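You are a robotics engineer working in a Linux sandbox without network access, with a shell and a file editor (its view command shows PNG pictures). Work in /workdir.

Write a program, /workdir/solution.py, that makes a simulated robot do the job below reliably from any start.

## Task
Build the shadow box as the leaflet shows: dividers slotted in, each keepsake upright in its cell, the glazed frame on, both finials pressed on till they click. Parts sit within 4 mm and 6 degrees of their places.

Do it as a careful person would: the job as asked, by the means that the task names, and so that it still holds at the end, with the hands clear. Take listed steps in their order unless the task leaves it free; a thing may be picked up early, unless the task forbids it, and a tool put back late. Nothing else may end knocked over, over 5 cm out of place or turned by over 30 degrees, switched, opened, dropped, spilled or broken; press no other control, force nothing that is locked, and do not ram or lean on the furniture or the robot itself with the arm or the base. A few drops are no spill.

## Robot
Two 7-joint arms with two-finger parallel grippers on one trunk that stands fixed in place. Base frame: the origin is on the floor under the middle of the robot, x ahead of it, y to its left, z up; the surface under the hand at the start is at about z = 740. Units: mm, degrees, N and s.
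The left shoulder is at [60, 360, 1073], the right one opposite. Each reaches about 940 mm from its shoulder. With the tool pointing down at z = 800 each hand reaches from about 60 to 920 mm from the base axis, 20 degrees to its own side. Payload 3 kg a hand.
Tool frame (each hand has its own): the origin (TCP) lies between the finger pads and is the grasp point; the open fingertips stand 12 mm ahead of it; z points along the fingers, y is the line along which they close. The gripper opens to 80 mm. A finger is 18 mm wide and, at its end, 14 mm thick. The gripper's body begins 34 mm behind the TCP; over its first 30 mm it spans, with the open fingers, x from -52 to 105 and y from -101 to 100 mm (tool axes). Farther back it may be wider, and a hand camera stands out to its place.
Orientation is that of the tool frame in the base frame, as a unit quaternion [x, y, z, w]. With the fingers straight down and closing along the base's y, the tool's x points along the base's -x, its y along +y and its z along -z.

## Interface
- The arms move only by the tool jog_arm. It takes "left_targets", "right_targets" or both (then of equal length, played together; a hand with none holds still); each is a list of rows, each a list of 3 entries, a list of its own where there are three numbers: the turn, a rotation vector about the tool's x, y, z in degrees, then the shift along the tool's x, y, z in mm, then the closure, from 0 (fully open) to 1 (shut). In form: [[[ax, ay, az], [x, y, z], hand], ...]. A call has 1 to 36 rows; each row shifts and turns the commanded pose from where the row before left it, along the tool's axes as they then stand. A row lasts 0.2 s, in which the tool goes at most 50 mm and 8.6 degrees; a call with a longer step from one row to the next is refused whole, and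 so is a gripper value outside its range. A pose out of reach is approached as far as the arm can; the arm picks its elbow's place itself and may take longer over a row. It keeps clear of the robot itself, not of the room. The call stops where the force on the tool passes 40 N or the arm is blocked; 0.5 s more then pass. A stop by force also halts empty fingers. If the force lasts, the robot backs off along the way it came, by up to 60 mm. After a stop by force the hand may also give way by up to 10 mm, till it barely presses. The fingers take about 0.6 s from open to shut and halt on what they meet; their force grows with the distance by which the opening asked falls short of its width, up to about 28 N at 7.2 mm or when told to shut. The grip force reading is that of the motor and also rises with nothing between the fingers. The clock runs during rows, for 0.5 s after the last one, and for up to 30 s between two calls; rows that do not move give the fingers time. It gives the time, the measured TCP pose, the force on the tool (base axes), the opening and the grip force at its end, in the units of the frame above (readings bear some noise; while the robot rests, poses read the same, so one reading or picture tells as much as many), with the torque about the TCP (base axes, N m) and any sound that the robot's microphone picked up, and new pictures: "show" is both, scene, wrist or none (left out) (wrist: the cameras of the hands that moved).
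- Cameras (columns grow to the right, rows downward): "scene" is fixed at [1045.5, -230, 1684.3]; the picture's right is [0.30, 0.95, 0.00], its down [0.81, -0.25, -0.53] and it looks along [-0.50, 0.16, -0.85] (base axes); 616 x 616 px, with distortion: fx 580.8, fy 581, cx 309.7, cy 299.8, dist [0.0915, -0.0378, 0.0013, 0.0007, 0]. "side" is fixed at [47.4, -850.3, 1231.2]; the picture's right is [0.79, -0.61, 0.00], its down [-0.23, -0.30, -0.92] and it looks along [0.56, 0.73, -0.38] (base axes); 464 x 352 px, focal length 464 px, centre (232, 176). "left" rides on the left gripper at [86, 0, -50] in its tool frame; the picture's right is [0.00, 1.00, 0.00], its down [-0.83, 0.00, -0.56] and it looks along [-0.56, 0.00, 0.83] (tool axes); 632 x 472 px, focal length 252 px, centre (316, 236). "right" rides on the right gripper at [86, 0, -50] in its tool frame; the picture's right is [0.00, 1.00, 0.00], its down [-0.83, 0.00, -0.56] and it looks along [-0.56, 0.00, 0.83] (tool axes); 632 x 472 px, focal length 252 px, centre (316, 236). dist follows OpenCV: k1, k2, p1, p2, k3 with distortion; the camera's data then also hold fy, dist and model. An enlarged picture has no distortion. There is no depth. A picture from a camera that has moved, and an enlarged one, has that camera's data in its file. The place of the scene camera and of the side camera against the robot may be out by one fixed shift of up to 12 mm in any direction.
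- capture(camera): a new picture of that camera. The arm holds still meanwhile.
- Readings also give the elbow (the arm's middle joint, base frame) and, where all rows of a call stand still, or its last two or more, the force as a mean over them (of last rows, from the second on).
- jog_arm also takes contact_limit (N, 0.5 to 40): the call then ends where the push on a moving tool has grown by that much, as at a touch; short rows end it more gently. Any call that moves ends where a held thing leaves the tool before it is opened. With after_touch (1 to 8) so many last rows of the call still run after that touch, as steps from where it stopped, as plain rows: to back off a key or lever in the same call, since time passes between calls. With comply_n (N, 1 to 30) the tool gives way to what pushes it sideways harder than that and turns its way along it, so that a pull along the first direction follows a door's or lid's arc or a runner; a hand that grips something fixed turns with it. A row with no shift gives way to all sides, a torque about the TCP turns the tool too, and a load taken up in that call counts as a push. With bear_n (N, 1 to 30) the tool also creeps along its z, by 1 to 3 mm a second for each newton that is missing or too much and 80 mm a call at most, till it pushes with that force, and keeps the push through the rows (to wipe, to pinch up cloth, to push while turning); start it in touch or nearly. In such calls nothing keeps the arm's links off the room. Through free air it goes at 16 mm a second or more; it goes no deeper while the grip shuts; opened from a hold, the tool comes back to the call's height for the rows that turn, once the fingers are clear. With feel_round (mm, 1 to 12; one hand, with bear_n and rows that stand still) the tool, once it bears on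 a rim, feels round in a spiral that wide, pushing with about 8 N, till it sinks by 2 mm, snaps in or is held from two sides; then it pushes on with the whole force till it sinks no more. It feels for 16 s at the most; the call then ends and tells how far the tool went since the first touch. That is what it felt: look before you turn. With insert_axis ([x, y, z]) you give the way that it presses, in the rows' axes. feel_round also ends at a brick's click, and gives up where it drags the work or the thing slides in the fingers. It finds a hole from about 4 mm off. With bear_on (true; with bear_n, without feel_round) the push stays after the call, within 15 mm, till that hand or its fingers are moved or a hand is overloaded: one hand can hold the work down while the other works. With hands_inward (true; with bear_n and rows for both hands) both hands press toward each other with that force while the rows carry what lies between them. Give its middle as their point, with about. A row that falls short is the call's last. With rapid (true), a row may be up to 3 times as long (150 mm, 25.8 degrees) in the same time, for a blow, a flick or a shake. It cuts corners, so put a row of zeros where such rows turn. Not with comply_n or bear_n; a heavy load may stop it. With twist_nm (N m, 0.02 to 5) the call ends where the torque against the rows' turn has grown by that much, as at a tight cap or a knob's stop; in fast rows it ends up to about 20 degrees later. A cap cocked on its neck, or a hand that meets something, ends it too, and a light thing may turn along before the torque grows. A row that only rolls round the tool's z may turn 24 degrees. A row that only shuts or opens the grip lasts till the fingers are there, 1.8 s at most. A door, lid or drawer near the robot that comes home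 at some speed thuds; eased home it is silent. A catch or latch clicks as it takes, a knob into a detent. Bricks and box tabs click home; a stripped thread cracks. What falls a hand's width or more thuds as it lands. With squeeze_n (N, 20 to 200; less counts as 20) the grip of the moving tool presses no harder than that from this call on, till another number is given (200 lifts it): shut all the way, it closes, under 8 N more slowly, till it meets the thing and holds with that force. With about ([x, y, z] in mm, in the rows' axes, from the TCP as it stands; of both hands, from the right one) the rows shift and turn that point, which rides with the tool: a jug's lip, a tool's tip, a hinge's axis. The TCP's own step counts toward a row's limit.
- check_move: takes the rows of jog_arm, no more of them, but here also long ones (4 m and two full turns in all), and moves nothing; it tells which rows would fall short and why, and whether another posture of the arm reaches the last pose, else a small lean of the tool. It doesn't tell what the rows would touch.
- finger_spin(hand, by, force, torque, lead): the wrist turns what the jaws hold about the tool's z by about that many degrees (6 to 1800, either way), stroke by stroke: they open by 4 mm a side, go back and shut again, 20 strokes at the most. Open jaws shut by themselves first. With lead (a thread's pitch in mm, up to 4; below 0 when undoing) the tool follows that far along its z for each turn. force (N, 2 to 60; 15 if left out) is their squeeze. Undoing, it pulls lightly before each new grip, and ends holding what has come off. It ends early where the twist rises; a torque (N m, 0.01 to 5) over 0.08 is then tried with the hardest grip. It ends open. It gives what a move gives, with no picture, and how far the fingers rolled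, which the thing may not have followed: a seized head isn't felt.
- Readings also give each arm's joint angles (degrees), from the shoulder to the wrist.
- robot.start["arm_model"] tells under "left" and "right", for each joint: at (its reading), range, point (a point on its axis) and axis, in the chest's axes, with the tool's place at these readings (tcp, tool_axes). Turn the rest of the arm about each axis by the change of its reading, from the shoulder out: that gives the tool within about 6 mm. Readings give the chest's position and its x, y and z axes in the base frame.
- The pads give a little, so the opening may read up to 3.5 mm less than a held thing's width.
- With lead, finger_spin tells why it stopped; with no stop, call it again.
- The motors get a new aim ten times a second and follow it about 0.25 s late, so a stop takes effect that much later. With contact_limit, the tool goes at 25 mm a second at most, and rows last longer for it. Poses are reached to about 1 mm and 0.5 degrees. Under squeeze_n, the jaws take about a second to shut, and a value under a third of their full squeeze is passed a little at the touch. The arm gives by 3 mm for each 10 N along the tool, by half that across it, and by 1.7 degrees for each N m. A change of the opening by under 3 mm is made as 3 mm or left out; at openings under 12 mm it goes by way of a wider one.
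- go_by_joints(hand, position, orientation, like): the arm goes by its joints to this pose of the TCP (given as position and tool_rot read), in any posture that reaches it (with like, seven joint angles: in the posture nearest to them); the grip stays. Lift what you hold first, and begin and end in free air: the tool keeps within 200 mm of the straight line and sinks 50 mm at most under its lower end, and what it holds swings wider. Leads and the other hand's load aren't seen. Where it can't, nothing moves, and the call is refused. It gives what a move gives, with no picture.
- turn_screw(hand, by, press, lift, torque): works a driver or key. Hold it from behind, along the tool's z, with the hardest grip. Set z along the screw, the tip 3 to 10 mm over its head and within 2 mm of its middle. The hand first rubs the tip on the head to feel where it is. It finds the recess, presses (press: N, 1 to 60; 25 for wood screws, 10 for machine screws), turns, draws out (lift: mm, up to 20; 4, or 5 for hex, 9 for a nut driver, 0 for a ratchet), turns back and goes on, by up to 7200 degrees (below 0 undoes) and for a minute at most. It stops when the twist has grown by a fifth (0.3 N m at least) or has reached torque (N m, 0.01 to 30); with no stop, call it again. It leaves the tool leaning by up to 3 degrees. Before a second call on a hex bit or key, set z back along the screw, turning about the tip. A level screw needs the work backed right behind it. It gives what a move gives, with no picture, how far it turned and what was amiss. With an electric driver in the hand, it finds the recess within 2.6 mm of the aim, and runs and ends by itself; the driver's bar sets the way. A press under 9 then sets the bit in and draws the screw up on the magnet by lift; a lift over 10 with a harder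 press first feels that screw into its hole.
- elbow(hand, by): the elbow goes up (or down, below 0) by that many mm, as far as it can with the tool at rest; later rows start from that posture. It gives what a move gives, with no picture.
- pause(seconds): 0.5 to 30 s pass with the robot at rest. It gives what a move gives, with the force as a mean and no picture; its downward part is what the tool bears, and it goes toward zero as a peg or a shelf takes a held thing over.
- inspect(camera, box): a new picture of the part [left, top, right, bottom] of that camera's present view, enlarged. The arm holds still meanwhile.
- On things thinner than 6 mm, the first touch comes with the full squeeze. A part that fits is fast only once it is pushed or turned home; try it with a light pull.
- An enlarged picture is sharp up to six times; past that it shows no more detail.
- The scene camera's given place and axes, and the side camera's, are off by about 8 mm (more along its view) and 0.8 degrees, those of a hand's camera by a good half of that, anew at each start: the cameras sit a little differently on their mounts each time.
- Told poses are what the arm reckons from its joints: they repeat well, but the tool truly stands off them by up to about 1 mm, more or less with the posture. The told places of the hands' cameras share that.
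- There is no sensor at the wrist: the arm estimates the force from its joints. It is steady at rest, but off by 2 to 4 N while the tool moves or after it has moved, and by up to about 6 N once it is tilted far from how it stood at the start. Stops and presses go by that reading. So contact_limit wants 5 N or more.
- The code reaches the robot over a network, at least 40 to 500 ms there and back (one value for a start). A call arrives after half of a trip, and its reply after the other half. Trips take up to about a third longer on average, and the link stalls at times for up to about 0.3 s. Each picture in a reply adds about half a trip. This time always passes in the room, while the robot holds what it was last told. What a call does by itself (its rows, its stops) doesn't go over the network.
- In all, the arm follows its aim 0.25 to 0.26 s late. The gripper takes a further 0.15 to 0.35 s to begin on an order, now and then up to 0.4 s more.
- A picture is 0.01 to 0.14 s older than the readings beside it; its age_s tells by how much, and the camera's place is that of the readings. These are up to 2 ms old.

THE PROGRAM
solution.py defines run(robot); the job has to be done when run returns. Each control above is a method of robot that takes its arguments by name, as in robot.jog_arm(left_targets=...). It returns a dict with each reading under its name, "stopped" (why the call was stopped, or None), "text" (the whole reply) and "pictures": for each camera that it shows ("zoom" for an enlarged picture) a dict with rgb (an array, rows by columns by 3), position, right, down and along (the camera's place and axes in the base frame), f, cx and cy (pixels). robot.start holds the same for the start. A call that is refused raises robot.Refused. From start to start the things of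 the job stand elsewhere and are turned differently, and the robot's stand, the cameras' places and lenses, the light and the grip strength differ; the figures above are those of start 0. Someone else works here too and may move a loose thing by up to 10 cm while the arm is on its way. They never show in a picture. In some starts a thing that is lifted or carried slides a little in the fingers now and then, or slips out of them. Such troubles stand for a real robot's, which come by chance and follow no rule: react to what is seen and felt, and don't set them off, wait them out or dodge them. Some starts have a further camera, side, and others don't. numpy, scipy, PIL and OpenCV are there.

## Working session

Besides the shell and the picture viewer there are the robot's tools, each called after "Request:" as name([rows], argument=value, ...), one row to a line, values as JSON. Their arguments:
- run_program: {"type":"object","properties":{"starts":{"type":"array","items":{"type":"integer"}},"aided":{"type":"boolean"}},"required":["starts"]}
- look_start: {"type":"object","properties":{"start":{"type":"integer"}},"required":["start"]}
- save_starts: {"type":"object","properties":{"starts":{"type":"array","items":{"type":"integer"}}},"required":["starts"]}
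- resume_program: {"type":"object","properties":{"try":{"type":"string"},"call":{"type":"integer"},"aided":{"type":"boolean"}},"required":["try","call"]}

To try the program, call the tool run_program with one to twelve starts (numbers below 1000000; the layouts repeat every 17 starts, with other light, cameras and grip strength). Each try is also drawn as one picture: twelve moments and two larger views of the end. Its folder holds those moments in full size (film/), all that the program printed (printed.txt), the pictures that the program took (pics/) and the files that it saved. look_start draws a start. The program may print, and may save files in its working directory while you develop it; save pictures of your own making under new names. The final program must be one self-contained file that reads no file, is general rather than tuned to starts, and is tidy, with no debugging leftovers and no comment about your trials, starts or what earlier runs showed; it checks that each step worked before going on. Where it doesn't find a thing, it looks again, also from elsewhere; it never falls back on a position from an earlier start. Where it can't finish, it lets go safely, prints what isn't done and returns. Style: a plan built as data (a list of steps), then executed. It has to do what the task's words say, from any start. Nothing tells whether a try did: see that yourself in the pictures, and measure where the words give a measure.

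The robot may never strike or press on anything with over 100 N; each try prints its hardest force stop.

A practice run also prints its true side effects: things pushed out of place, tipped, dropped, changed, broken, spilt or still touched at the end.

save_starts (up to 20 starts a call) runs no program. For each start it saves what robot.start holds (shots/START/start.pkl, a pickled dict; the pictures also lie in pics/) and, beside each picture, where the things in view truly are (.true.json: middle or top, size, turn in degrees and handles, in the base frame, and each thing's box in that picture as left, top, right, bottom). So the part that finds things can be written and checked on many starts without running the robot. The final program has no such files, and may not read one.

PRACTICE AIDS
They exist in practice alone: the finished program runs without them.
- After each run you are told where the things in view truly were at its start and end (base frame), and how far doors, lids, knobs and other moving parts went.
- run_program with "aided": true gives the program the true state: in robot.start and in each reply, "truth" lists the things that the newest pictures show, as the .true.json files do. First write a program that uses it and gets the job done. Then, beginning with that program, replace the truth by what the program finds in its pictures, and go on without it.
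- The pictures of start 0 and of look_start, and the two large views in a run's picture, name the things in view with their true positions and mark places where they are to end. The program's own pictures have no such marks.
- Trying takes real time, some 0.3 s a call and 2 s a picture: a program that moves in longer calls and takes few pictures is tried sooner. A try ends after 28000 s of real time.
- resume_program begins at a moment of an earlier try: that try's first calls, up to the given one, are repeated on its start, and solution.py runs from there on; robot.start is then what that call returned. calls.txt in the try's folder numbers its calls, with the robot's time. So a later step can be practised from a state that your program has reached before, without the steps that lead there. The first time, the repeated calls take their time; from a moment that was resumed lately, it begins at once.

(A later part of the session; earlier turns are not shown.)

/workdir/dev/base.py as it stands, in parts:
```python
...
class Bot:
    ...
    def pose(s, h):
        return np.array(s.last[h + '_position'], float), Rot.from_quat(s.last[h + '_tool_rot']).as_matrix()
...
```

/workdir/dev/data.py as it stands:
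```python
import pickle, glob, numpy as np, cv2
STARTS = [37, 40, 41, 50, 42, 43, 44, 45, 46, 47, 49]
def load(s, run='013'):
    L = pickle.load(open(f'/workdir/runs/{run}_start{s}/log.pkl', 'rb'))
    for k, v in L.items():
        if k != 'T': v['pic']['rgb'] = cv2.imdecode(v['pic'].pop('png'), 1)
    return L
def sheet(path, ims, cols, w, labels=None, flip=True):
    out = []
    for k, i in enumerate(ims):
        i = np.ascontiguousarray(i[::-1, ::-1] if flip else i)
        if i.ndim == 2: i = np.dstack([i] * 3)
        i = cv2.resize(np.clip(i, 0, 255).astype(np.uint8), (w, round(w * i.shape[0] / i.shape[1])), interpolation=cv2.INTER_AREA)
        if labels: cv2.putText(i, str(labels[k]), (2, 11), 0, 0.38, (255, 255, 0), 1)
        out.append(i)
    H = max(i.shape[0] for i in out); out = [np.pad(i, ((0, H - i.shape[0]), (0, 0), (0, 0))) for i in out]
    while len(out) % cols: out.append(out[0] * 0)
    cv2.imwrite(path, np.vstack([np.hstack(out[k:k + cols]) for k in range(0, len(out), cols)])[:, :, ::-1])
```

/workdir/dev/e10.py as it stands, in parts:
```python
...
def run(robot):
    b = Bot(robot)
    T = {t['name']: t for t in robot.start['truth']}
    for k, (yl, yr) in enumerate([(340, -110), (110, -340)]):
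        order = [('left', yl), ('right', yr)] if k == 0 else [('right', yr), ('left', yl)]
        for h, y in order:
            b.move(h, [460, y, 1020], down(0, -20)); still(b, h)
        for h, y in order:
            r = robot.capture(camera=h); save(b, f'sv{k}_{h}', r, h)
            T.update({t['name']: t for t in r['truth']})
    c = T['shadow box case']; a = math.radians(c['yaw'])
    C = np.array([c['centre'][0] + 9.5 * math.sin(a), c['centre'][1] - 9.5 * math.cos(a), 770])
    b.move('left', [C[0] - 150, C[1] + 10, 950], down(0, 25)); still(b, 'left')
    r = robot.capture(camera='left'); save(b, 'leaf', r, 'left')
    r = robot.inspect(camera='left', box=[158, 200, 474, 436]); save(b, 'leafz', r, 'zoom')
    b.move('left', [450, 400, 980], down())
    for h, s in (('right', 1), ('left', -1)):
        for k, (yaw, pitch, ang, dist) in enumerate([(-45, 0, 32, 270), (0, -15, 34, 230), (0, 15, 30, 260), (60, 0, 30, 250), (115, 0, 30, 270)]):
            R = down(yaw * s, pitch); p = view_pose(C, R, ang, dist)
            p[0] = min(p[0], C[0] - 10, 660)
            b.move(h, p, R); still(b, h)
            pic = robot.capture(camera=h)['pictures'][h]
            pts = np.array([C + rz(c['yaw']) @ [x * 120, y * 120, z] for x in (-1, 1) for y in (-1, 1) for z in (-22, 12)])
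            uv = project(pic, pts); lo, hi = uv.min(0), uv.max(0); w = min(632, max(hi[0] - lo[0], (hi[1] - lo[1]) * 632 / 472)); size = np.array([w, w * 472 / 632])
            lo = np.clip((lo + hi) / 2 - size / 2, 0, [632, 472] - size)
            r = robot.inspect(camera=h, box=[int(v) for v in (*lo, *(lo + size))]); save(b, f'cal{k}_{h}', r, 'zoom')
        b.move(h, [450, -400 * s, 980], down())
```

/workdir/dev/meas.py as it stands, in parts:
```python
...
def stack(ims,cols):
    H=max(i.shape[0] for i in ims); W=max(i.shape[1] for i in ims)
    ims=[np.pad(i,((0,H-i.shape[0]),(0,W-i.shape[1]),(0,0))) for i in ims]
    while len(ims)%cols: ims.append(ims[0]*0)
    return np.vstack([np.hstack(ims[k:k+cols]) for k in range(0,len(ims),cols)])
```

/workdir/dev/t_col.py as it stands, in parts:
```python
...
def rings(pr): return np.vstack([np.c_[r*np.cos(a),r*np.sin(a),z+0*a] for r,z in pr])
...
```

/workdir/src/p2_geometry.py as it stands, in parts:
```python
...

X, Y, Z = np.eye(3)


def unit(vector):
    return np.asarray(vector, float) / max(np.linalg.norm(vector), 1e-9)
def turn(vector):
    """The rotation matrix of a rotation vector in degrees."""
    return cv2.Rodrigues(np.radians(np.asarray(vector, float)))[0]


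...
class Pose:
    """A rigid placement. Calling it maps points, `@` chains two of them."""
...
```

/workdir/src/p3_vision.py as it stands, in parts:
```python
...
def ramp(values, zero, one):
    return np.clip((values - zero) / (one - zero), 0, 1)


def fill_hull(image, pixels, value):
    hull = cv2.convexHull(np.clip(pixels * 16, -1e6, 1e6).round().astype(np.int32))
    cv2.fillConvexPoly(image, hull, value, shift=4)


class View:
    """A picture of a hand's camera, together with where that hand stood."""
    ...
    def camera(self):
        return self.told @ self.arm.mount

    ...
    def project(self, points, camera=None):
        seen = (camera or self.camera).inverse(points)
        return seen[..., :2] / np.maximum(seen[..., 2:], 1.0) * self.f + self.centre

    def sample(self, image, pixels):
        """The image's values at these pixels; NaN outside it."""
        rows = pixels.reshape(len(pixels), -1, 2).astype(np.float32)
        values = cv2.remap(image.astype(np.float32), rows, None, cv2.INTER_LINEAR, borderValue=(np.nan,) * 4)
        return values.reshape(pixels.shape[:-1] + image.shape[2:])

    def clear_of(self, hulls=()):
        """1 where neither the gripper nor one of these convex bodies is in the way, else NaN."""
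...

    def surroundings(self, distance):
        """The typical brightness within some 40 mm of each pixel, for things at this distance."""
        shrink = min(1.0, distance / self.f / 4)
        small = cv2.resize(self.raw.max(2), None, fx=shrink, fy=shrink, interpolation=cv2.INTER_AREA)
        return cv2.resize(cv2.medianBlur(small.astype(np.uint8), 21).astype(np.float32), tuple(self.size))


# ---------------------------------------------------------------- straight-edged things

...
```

View /workdir/start0/pics/000_scene.png

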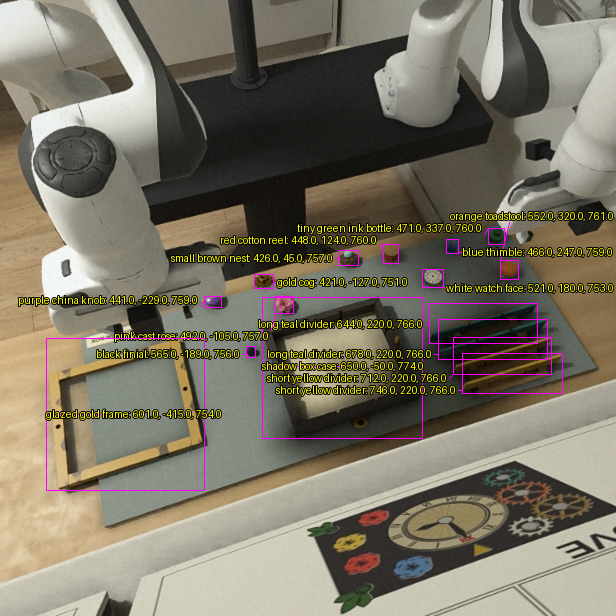

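```bash
cd /workdir; cat > dev/t_v.py <<'E'
import sys; sys.path.insert(0,'dev')
from data import *
ims=[];lab=[]
for s in (37,40,50):
    L=load(s)
    for k in ('sv0_left','sv1_left','sv0_right','sv1_right'):
        ims.append(L[k]['pic']['rgb']); lab.append(f'{s} {k}')
sheet('view/a.png',ims,4,480,lab)
L=load(40); ims=[];lab=[]
for k in L:
    if k[-2:] in('_0','_1') and not k.startswith(('div','frame','cal')): ims.append(L[k]['pic']['rgb']); lab.append(k)
sheet('view/b.png',ims,6,300,lab)
E
python dev/t_v.py; grep -E "== start|case|frame|teal|finial" truth_all.txt | cut -c1-110 | awk '{$1=$1};1' | sed 's/shadow box //; s/glazed gold //; s/long teal //' | cut -c1-70 | paste -sd' ' | sed 's/== start/\n/g' | sed 's/\.0//g; s/\[2[0-9][0-9], [0-9]*, [0-9]*\]//g; s/\[15, 15, 17\]//g' | cut -c1-330
```

```text
 0 [628.8, 279.5, 995.9] [619.3, -308.2, 1024.3] [-001, 1, black finial [565, -189, 756]  158 0 [748, frame [601, -415, 754]  90 0 [748, 760 divider [644, 220, 766]  -90 0 [753, 780 divider [678, 220, 766]  -90 0 [753, 780 case [650, -50, 774]  -90 0 [748, 801] 
 1 [651.5, 226.9, 1046.1] [634.6, -217.8, 1024.9] [0, 1, 0 black finial [453, 17, 756]  -131 0 [748,  frame [610, -275, 754]  -90 0 [748, 760. divider [594, 270, 766]  -90 0 [753, 780 divider [628, 270, 766]  -90 0 [753, 780 case [599, 0, 774]  -90 0 [748, 801] { 
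 2 [614.1, 264.9, 1036.7] [598, -315, 1027.7] [-001, 1 black finial [437, -275, 756]  143 0 [748, frame [610, -275, 754]  -90 0 [748, 760. divider [594, 270, 766]  -90 0 [753, 780 divider [628, 270, 766]  -90 0 [753, 780 case [600, 0, 774]  -90 0 [748, 801] { 
 3 [632.3, 288.1, 992.2] [610.3, -279.7, 1054.6] [0, 1, 0. black finial [452, -73, 756]  163 0 [748,  frame [674, -404, 754]  174 0 [748, 760. divider [644, 220, 766]  -90 0 [753, 780 divider [678, 220, 766]  -90 0 [753, 780 case [639, -80, 774]  179 0 [748, 801] 
 4 [635.3, 262.8, 1054.5] [566.5, -352, 1091.1] [0, 1, 0 black finial [327, -193, 756]  -31 0 [748, frame [510, -325, 754]  -90 0 [748, 760. divider [494, 220, 766]  -90 0 [753, 780 divider [528, 220, 766]  -90 0 [753, 780 case [500, -50, 774]  -90 0 [748, 801] 
 5 [562.5, 276.2, 1027.8] [507, -170.8, 1003.6] [0, 1, 0 black finial   -25 0 [740, 7 frame [510, -325, 754]  -90 0 [748, 760. divider [494, 220, 766]  -90 0 [753, 780 divider [528, 220, 766]  -90 0 [753, 780 case [500, -50, 774]  -90 0 [748, 801] 
 6 [616.1, 299.3, 1004.4] [520.3, -153.4, 1045] [-001, 1 black finial [368, -141, 756]  -93 0 [748, frame [510, -325, 754]  -90 0 [748, 760. divider [494, 220, 766]  -90 0 [753, 780 divider [528, 220, 766]  -90 0 [753, 780 case [500, -50, 774]  -90 0 [748, 801] 
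 7 [612.4, 310.3, 1012] [466.4, -239.4, 1064.7] [0, 1, 0 black finial [427, -181, 756]  -141 0 [748 frame [649, -356, 754]  -158 0 [748, 760 divider [594, 270, 766]  -90 0 [753, 780 divider [628, 270, 766]  -90 0 [753, 780 case [600, 0, 774]  -90 0 [748, 801] { 
 8 [501.5, 175.9, 1064] [503.5, -306.6, 1067.9] [0, 1, 0 black finial [425, -336, 748]  60 0 [740,  frame [638, -349, 754]  -4 0 [748, 760 divider [644, 220, 766]  -90 0 [753, 780 divider [678, 220, 766]  -90 0 [753, 780 case [650, -50, 774]  -90 0 [748, 801] 
 9 [497.2, 309.3, 1036.3] [594.5, -218.3, 1038.9] [0, 1, 0 black finial [613, -130, 756]  179 0 [748, frame [660, -275, 754]  -90 0 [748, 760. divider [644, 270, 766]  -90 0 [753, 780 divider [678, 270, 766]  -90 0 [753, 780 case [649, 0, 774]  -90 0 [748, 801] { 
 10 [487.3, 236.7, 1085.5] [571.2, -261.8, 1027.7] [001, 1 black finial [349, -327, 756]  26 0 [748,  frame [560, -275, 754]  -90 0 [748, 760. divider [544, 270, 766]  -90 0 [753, 780 divider [578, 270, 766]  -90 0 [753, 780 case [549, 0, 774]  -90 0 [748, 801] { 
 11 [511.9, 215.8, 1074.3] [539.1, -220, 1010.2] [0, 1,  black finial [372, -147, 756]  91 0 [748,  frame [560, -325, 754]  -90 0 [748, 760. divider [544, 220, 766]  -90 0 [753, 780 divider [578, 220, 766]  -90 0 [753, 780 case [550, -50, 774]  -90 0 [748, 801] 
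 12 [546.6, 339.3, 1092] [406.1, -62.3, 1097.8] [0, 1, 0 black finial [355, 0, 756]  108 0 [748, 76 frame [510, -275, 754]  -90 0 [748, 760. divider [494, 270, 766]  -90 0 [753, 780 divider [528, 270, 766]  -90 0 [753, 780 case [500, 0, 774]  -90 0 [748, 801] { 
 13 [578.5, 227.5, 1076.8] [506.5, -174.6, 1001.1] [0, 1,  black finial [471, -46, 748]  -2 0 [740, 7 frame [717, -370, 754]  14 0 [748, 760 divider [694, 270, 766]  -90 0 [753, 780 divider [728, 270, 766]  -90 0 [753, 780 case [699, 0, 774]  -90 0 [748, 801] { 
 14 [436.6, 317.2, 1052] [619.2, -191.9, 1034.7] [-001, 1. black finial [373, -228, 756]  16 0 [748,  frame [510, -275, 754]  -90 0 [748, 760. divider [494, 270, 766]  -90 0 [753, 780 divider [528, 270, 766]  -90 0 [753, 780 case [499, 0, 774]  -90 0 [748, 801] { 
 15 [500.3, 254.9, 1074.6] [491.6, -226.7, 1043] [0, 1,  black finial [751, -186, 756]  -179 0 [748 frame [741, -386, 754]  -102 0 [748, 760 divider [744, 220, 766]  -90 0 [753, 780 divider [778, 220, 766]  -90 0 [753, 780 case [750, -50, 774]  -90 0 [748, 801] 
 16 [484.5, 304.2, 1064.4] [636, -161.1, 1086.6] [0, 1,  black finial [587, -23, 756]  -44 0 [748,  frame [760, -225, 754]  -90 0 [748, 760. divider [744, 320, 766]  -90 0 [753, 780 divider [778, 320, 766]  -90 0 [753, 780 case [749, 50, 774]  -90 0 [748, 801] 
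```

View /workdir/view/a.png

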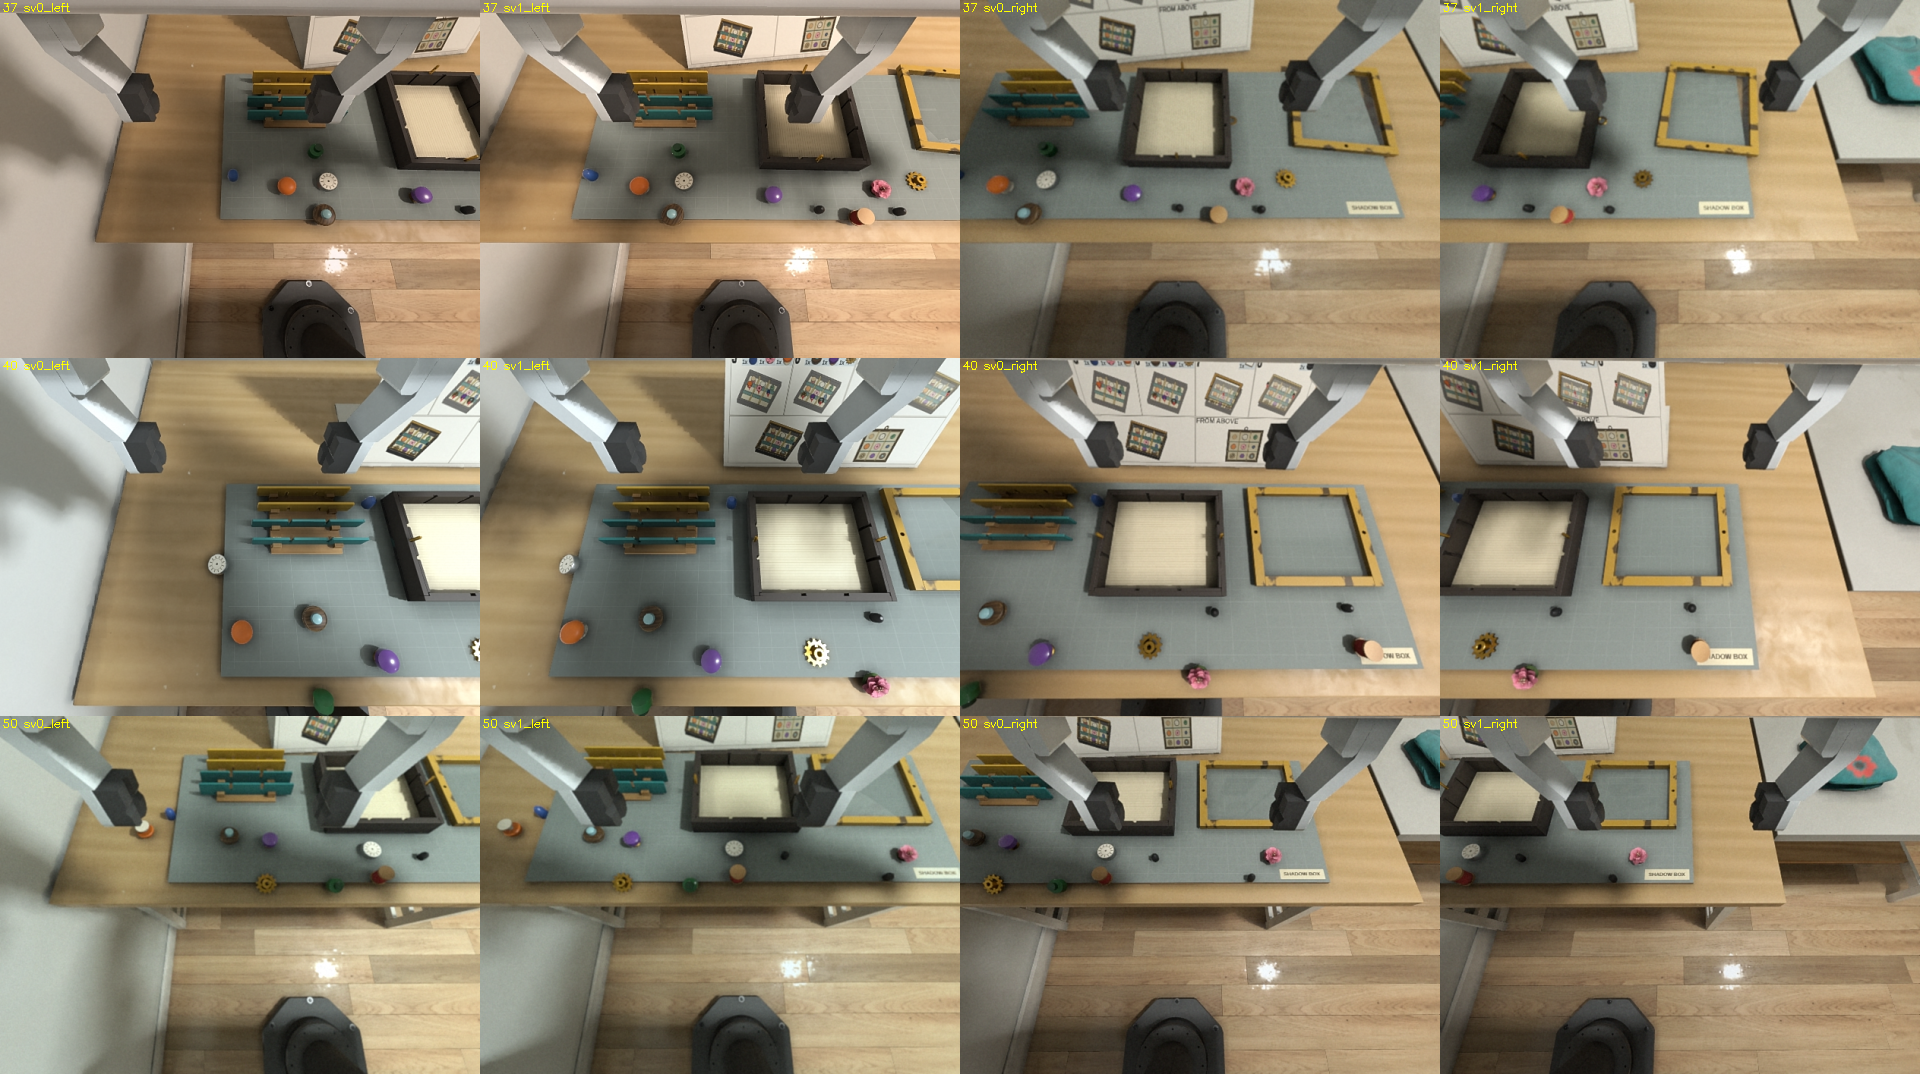

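View /workdir/view/b.png

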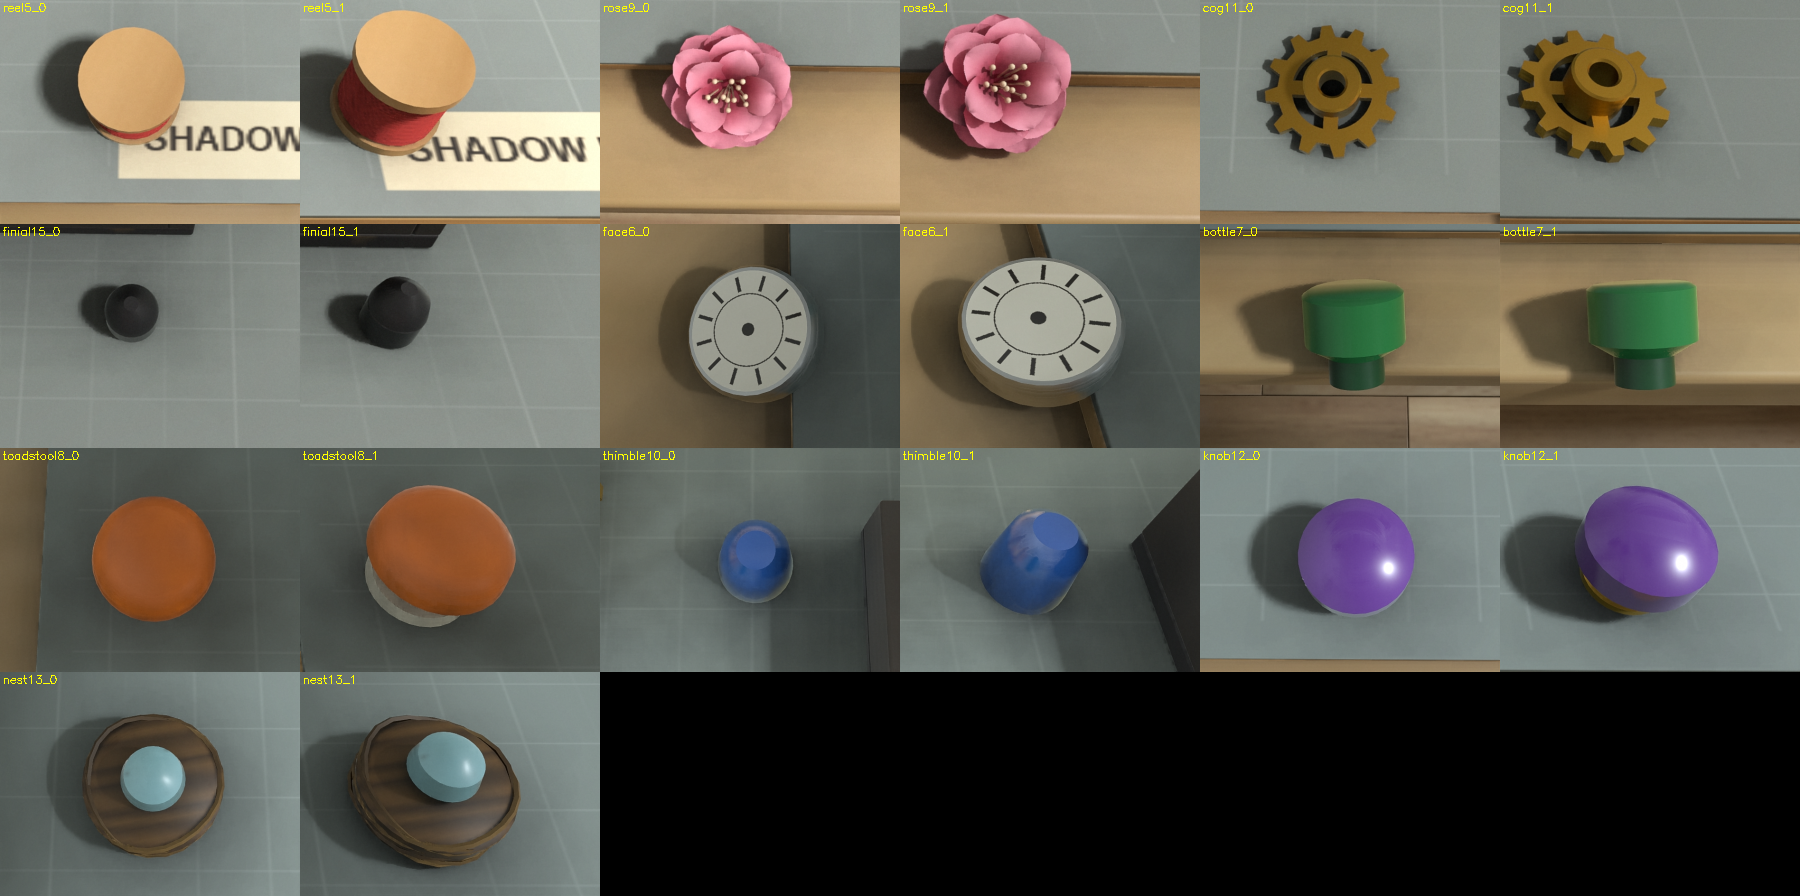

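```bash
cd /workdir; cat > src/p0_head.py <<'E'
"""Build the shadow box: dividers, keepsakes, glazed frame, finials.

The hand cameras are calibrated on the empty case, every part is found by laying a model of
its shape and colour on the pictures, and each step of PLAN is checked before the next begins.
Units: mm, degrees, N.
"""
import itertools
import math
from dataclasses import dataclass, field

import cv2
import numpy as np
from scipy.ndimage import gaussian_filter, uniform_filter1d
from scipy.optimize import minimize

E
cat > src/p4_round.py <<'E'
# ---------------------------------------------------------------- round things


class Patch:
    """The part of a view round a thing, with each pixel's odds for each of its paints."""

    SIZE = 140
    LOW, BIN, BINS = np.array([-1, -1, -3]), np.array([0.025, 0.025, 0.12]), (80, 80, 42)

    def __init__(self, view, kind, pose, reach, hulls):
        middle = pose(kind.middle)
        distance = np.linalg.norm(middle - view.camera.p)
        outline = view.project(middle + (kind.radius + reach + 6) * SPHERE)
        self.origin, self.zoom = outline.min(0), self.SIZE / np.ptp(outline, axis=0)
        pixels = np.dstack(np.meshgrid(*[np.arange(self.SIZE)] * 2)) / self.zoom + self.origin
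        colours = view.sample(view.colours(distance) * view.clear_of(hulls)[..., None], pixels)
        self.seen, self.colours = np.isfinite(colours[..., 0]), np.nan_to_num(colours)
        bins = np.clip((self.colours - self.LOW) / self.BIN, 0, np.array(self.BINS) - 1).astype(int)
        self.bins = np.ravel_multi_index(np.moveaxis(bins, 2, 0), self.BINS)
        self.view, self.camera, self.kind = view, view.camera, kind
        self.per_mm = self.SIZE / (2 * (kind.radius + reach + 6))
        self.learn(pose, reach)

    def labels(self, pose):
        """For each pixel, the number of the layer of the thing that it would show, else 0."""
        image = np.zeros((self.SIZE, self.SIZE), np.uint8)
        eye_height = (self.camera.p - pose.p) @ pose.R[:, 2]
        for number in np.argsort(-np.abs(self.kind.layer_heights - eye_height)):
            pixels = self.view.project(pose(self.kind.rings[number]), self.camera)
            fill_hull(image, (pixels - self.origin) * self.zoom, int(number) + 1)
        return image

    def density(self, where):
        counts = np.bincount(self.bins[where & self.seen], minlength=math.prod(self.BINS))
        smooth = gaussian_filter(counts.reshape(self.BINS).astype(np.float32), 1.0, truncate=3)
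        return smooth.ravel()[self.bins] / (counts.sum() + 30) / self.BIN.prod()

    def learn(self, pose, doubt):
        """Learn the colours round the thing and, once its pose is in little doubt, on it."""
        labels = self.labels(pose)
        away = cv2.distanceTransform((labels == 0).astype(np.uint8), cv2.DIST_L2, 3) / self.per_mm
        ground = self.density((away > doubt) & (away < doubt + 8)) + 0.3
        odds = [np.zeros(labels.shape)]
        for number, (paint, _) in enumerate(self.kind.layers, 1):
            density = paint.density(self.colours)
            if doubt < 2:
                core = cv2.erode((labels == number).astype(np.uint8), np.ones((5, 5))) > 0
                density = 0.3 * density + 0.7 * self.density(core)
            odds.append(np.clip(np.log((density + 0.3) / ground), -3, 3) * self.seen)
        self.odds = np.stack(odds).astype(np.float32)

    def evidence(self, pose):
        """The summed log odds, by area in mm^2, for the thing being at this pose."""
        return np.take_along_axis(self.odds, self.labels(pose)[None], 0).sum() / self.per_mm ** 2

    def likeness(self, pose):
        """The mean log odds where the thing would show; 0 if too little of it is in view."""
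        shown = ((self.labels(pose) > 0) & self.seen).sum() / self.per_mm ** 2
        return self.evidence(pose) / max(shown, 0.5 * self.kind.radius ** 2)


def climb(patches, pose, steps):
    """The best pose nearby; `steps` are first steps along x, y, z and about two axes, 0 for none."""
    steps, kind = np.array(steps, float), patches[0].kind
    free = np.diag(steps)[steps > 0]

    def moved(x):
        change = x @ free
        R = pose.R @ turn([*change[3:], 0])
        return Pose(pose(kind.middle) + change[:3] - R @ kind.middle, R)

    def cost(x):
        return -sum(patch.evidence(moved(x)) for patch in patches)

    simplex = np.vstack([np.zeros(len(free)), np.eye(len(free))])
    best = minimize(cost, simplex[0], method='Nelder-Mead',
                    options={'initial_simplex': simplex, 'xatol': 0.04, 'fatol': np.inf, 'maxfev': 260})
    return moved(best.x), -best.fun
E
python - <<'E'
import re
s=open('/workdir/src/p3_vision.py').read()
old=s[s.index("    def surroundings(self"):s.index("# ---------------------------------------------------------------- straight-edged")]
new='''    def colours(self, distance):
        """Each pixel's chroma (two numbers) and log2 brightness against the 40 mm or so round it."""
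        rgb = self.rgb
        top = rgb.max(2)
        shrink = min(1.0, distance / self.f / 4)
        small = cv2.resize(np.minimum(top, 255), None, fx=shrink, fy=shrink, interpolation=cv2.INTER_AREA)
        around = cv2.resize(cv2.medianBlur(small.astype(np.uint8), 21).astype(np.float32), tuple(self.size))
        hue = np.radians(cv2.cvtColor(rgb, cv2.COLOR_RGB2HSV)[..., 0])
        chroma = (top - rgb.min(2)) / (top + 8)
        return np.dstack([chroma * np.cos(hue), chroma * np.sin(hue), np.log2((top + 4) / (around + 4))])


'''
open('/workdir/src/p3_vision.py','w').write(s.replace(old,new))
E
cat > src/p1_things.py <<'E'
# ---------------------------------------------------------------- the things

TABLE_Z, MAT_Z = 740.0, 748.0


@dataclass(frozen=True)
class Paint:
    """A colour: hue, chroma and log2 brightness against the surroundings, each with its spread."""

    hue: tuple
    chroma: tuple
    light: tuple

    def misfit(self, colours):
        along, across, light = np.moveaxis(colours @ turn(Z * self.hue[0]), -1, 0)
        return (((along - self.chroma[0]) / self.chroma[1]) ** 2 + (across / self.width) ** 2
                + ((light - self.light[0]) / self.light[1]) ** 2)

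    @property
    def width(self):
        return 0.02 + self.chroma[0] * math.radians(self.hue[1])

    def match(self, colours):
        return ramp(self.misfit(colours), 12, 4)

    def density(self, colours):
        return (1 + self.misfit(colours) / 10) ** -6.5 / (15 * self.width * self.chroma[1] * self.light[1])


GREEN = Paint((134, 6), (0.43, 0.11), (-0.4, 0.5))
BLUE = Paint((223, 5), (0.52, 0.12), (0.1, 0.5))
PURPLE = Paint((272, 4), (0.46, 0.1), (0.15, 0.45))
PINK = Paint((347, 7), (0.44, 0.11), (0.4, 0.5))
ORANGE = Paint((22, 2), (0.72, 0.07), (0.6, 0.45))
RED = Paint((2, 3), (0.63, 0.07), (-0.2, 0.6))
TAN = Paint((28, 2), (0.45, 0.07), (0.3, 0.5))
BROWN = Paint((25, 4), (0.35, 0.09), (-0.4, 0.4))
GOLD = Paint((38, 3), (0.70, 0.09), (0.0, 0.7))
EGG = Paint((198, 5), (0.21, 0.04), (0.7, 0.45))
WHITE = Paint((20, 10), (0.08, 0.04), (0.85, 0.25))
CREAM = Paint((27, 8), (0.14, 0.04), (0.3, 0.45))
SILVER = Paint((25, 30), (0.05, 0.08), (-0.4, 0.4))
BLACK = Paint((0, 30), (0.02, 0.05), (-1.7, 0.45))


@dataclass(eq=False)
class Round:
    """A kind of thing turned about its upright axis; its origin is the middle of its foot."""

    name: str
    layers: list        # (paint, outline as (radius, height) pairs) of convex layers, lowest first
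    marks: list         # (paint, radius, height) of discs that tell it from afar

    def __post_init__(self):
        self.rings = [np.vstack([CIRCLE * r + Z * z for r, z in outline]) for _, outline in self.layers]
        self.layer_heights = np.array([ring[:, 2].mean() for ring in self.rings])
        self.points = np.vstack(self.rings)
        self.height = self.points[:, 2].max()
        self.middle = Z * self.height / 2
        self.radius = np.linalg.norm(self.points - self.middle, axis=1).max()


BOTTLE = Round('green bottle', [(GREEN, [(13.5, 0), (13.5, 13), (7, 17)]), (GREEN, [(7, 17), (7, 25)])],
               [(GREEN, 12, 12)])
WATCH = Round('watch face', [(SILVER, [(18, 0), (18, 9.5), (17, 11)]), (WHITE, [(16.3, 11)])],
              [(WHITE, 16, 11)])
REEL = Round('cotton reel', [(TAN, [(14, 0), (14, 3.5)]), (RED, [(12.5, 3.5), (12.5, 21.5)]),
                             (TAN, [(14, 21.5), (14, 25)])],
             [(RED, 13, 4), (TAN, 13, 25)])
THIMBLE = Round('blue thimble', [(BLUE, [(10.5, 0), (9, 18), (5, 22)])], [(BLUE, 10, 10)])
ROSE = Round('pink rose', [(PINK, [(12, 3), (16, 9), (16, 14), (10, 17.5)])], [(PINK, 15, 12)])
TOADSTOOL = Round('toadstool', [(CREAM, [(12.5, 0), (11.5, 3)]), (CREAM, [(7, 3), (7, 11)]),
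                                (ORANGE, [(7, 11), (16.5, 12), (16.5, 18), (12, 23), (6, 26)])],
                  [(ORANGE, 15, 17)])
NEST = Round('nest', [(BROWN, [(15, 0), (19, 5), (19, 13)]), (EGG, [(8, 13), (8, 19), (4, 24)])],
             [(EGG, 7, 19), (BROWN, 18, 10)])
KNOB = Round('purple knob', [(GOLD, [(11, 0), (11, 2), (6, 3)]), (GOLD, [(6, 3), (6, 9)]),
                             (PURPLE, [(6, 9), (15, 10), (15, 17), (8, 22), (4, 23)])],
             [(PURPLE, 14, 15)])
COG = Round('gold cog', [(GOLD, [(17, 0), (17, 4)]), (GOLD, [(7.5, 4), (7.5, 12)])], [(GOLD, 16, 5)])
FINIAL = Round('finial', [(BLACK, [(7.5, 0), (7.5, 8), (7, 12), (2, 17)])], [(BLACK, 7.5, 7)])

E
python - <<'E'
s=open('/workdir/src/p2_geometry.py').read()
s=s.replace("X, Y, Z = np.eye(3)\n","""X, Y, Z = np.eye(3)
CIRCLE = np.array([(math.cos(a), math.sin(a), 0) for a in np.radians(np.arange(0, 360, 15))])
SPHERE = np.vstack([np.roll(CIRCLE, k, axis=1) for k in range(3)])
""")
open('/workdir/src/p2_geometry.py','w').write(s)
E
mv src/p1_things.py src/p2_things.py; mv src/p2_geometry.py src/p1_geometry.py
cat > dev/h.py <<'E'
import sys, time, glob; sys.path.insert(0,'dev')
from data import *
exec(''.join(open(n).read() for n in sorted(glob.glob('src/p*.py'))))
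np.set_printoptions(suppress=True,precision=1,linewidth=200)
class A:
    def __init__(s): s.mount=Pose(); s.white_balance=np.ones(3,np.float32)
def view(e,arms):
    a=arms[e['hand']]; p=e['pic']; a.opening=e['width']
    R=np.stack([p['right'],p['down'],p['along']],1); C=Pose((86,0,-50),np.array([[0,1,0],[-.8290,0,-.5592],[-.5592,0,.8290]]).T)
    a.measured=Pose(p['position'],R)@C.inverse
    return View(p,a)
cal=pickle.load(open('dev/cal.pkl','rb')); WB=pickle.load(open('dev/wb.pkl','rb'))
KIND=dict(bottle=BOTTLE,face=WATCH,reel=REEL,thimble=THIMBLE,rose=ROSE,toadstool=TOADSTOOL,nest=NEST,knob=KNOB,cog=COG,finial=FINIAL)
def setup(s):
    L=load(s); arms={'left':A(),'right':A()}; off={}
    tr=[t for t in L['T'].values() if 'case' in t['name']][0]; C=np.array(tr['centre'][:2])-turn(Z*tr['yaw'])[:2,1]*9.5
    for h in arms:
        arms[h].mount=Pose(*cal[s,h][:2]); arms[h].white_balance=WB[s,h]; off[h]=np.r_[cal[s,h][2][:2]-C,0]
    return L,arms,off,Pose(*cal[s,'left'][2:])
def draw(p,pose):
    v=p.view; px=np.dstack(np.meshgrid(*[np.arange(p.SIZE)]*2))/p.zoom+p.origin
    im=np.nan_to_num(v.sample(v.rgb,px)); lab=p.labels(pose).astype(np.float32)
    e=(lab!=np.roll(lab,1,0))|(lab!=np.roll(lab,1,1)); im[e]=(255,255,0); im[~p.seen]*=.5
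    return im
E
cat > dev/t_r.py <<'E'
exec(open('dev/h.py').read())
from multiprocessing import Pool
def job(s):
    rng=np.random.default_rng(s); L,arms,off,case=setup(s); out=[]
    for k,t in L['T'].items():
        n=k.rstrip('0123456789')
        if n not in KIND: continue
        kind=KIND[n]; vs=[view(L[k+j],arms) for j in('_0','_1','_2')]; c=np.array(t['centre'])+off[L[k+'_0']['hand']]
        t0=time.time()
        P=Pose([*(c[:2]+rng.normal(0,2,2)),746])
        ps=[Patch(v,kind,P,6,()) for v in vs]
        U,eu=climb(ps,P,(3,3,3,0,0))
        F,ef=climb(ps,U,(2,2,2,15,15))
        for p in ps: p.learn(F,1.5)
        F,ef=climb(ps,F,(1,1,1,6,6))
        for p in ps: p.learn(F,.7)
        F,ef=climb(ps,F,(.6,.6,.6,4,4))
        U,eu=climb(ps,Pose(F(kind.middle)-kind.middle),(1,1,1,0,0))
        out.append((n,s,t['tilt'],F.tilt,F(kind.middle)-c,U(kind.middle)-c,(ef-eu)/ef,[p.likeness(F) for p in ps],time.time()-t0,np.hstack([draw(p,F) for p in ps])))
    return out
if __name__=='__main__':
    R=sorted(sum(Pool(2).map(job,STARTS),[]),key=lambda r:r[:2])
    for n in KIND:
        r=[x for x in R if x[0]==n and x[2]<3]; print(n,len(r),'tilt',np.array([x[3] for x in r]).round(),'xy',np.array([np.hypot(*x[5][:2]) for x in r]).max().round(1),'z',np.array([x[5][2] for x in r]).mean().round(1),np.array([x[5][2] for x in r]).std().round(1),'gain%.3f'%max(x[6] for x in r),'like',np.array([min(x[7]) for x in r]).min().round(1),'%.1fs'%r[0][8])
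        for x in R:
            if x[0]==n and x[2]>=3: print('     ',x[1],x[2],round(x[3]),x[4],'gain%.3f'%x[6],np.array(x[7]))
    T=[x for x in R if x[2]>=3 or x[3]>6]
    sheet('view/a.png',[x[9] for x in T],4,420,[f'{x[0]} {x[1]} {x[2]} {x[3]:.0f}' for x in T],flip=False)
E
time OMP_NUM_THREADS=1 python dev/t_r.py
```

```text
bottle 7 tilt [2. 2. 2. 2. 2. 2. 2.] xy 1.0 z 0.8 0.2 gain0.006 like 2.8 0.3s
      40 118 2 [1.7 1.1 3.1] gain0.001 [2.3 2.2 1.9]
      46 28 27 [ 0.4 -0.5  0.8] gain0.179 [2.8 2.8 2.7]
      49 22 22 [ 0.1 -0.4  0.4] gain0.154 [2.8 2.6 2.8]
      50 26 25 [0.3 0.  1.3] gain0.148 [2.8 2.7 2.8]
face 9 tilt [2. 2. 1. 2. 1. 5. 2. 2. 2.] xy 1.1 z 0.2 0.3 gain0.010 like 2.1 0.4s
      40 19 16 [ 1.2  0.  -0.6] gain0.077 [2.4 2.3 2.2]
      41 25 27 [ 0.4  0.1 -0.8] gain0.101 [2.6 2.4 2.3]
reel 6 tilt [1. 1. 1. 1. 1. 1.] xy 0.9 z 0.5 0.2 gain0.003 like 2.7 0.4s
      41 18 17 [ 0.5  0.  -0.1] gain0.222 [2.8 2.5 2.7]
      42 28 29 [ 1.1 -0.  -1. ] gain0.318 [2.7 2.7 2.8]
      44 23 22 [ 0.4 -0.6  0.1] gain0.262 [2.8 2.5 2.7]
      45 25 25 [0.8 0.5 0.3] gain0.284 [2.7 2.3 2.7]
      47 28 28 [ 0.3 -0.6 -0.3] gain0.333 [2.7 2.5 2.7]
thimble 10 tilt [3. 4. 3. 4. 2. 2. 3. 3. 2. 5.] xy 1.1 z -1.0 0.4 gain0.019 like 2.4 0.3s
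      41 96 26 [-1.1 -1.2  2.5] gain0.154 [2.  2.6 2.5]
rose 9 tilt [ 5.  7.  9.  9.  3.  7.  9.  3. 10.] xy 1.1 z -0.1 0.3 gain0.019 like 2.5 0.3s
      40 31 28 [0.5 0.9 1.2] gain0.053 [2.8 2.7 2.6]
      47 26 27 [-0.6 -0.4  0.6] gain0.048 [2.7 2.6 2.7]
toadstool 10 tilt [7. 8. 6. 7. 7. 8. 8. 6. 7. 8.] xy 1.2 z -0.1 0.3 gain0.025 like 2.7 0.4s
      50 180 35 [ 0.9 -0.4 -0.9] gain0.069 [2.7 2.7 2.6]
nest 10 tilt [4. 3. 2. 5. 5. 4. 4. 3. 3. 4.] xy 1.0 z -0.9 0.3 gain0.015 like 1.6 0.3s
      47 22 18 [-0.3 -0.1  0.1] gain0.082 [1.8 2.  1.7]
knob 10 tilt [1. 3. 2. 1. 2. 1. 3. 1. 4. 2.] xy 1.2 z 1.0 0.2 gain0.005 like 2.7 0.4s
      49 23 21 [-0.  -0.6  0.1] gain0.039 [2.8 2.8 2.8]
cog 8 tilt [1. 2. 2. 1. 1. 3. 3. 1.] xy 1.1 z -0.6 0.4 gain0.001 like 2.2 0.3s
      42 14 12 [ 1.5  0.9 -0. ] gain0.021 [2.4 2.3 2.4]
      44 17 15 [-0.  -0.2 -1. ] gain0.034 [2.2 2.  2.4]
      50 23 18 [ 0.7  0.3 -1.2] gain0.040 [2.3 2.3 2.4]
finial 11 tilt [39. 39. 36. 13. 11. 27. 40. 39. 10. 49. 30.] xy 1.8 z -0.4 0.4 gain0.093 like 2.4 0.3s
real	0m24.038s
user	0m41.644s
sys	0m1.604s
```

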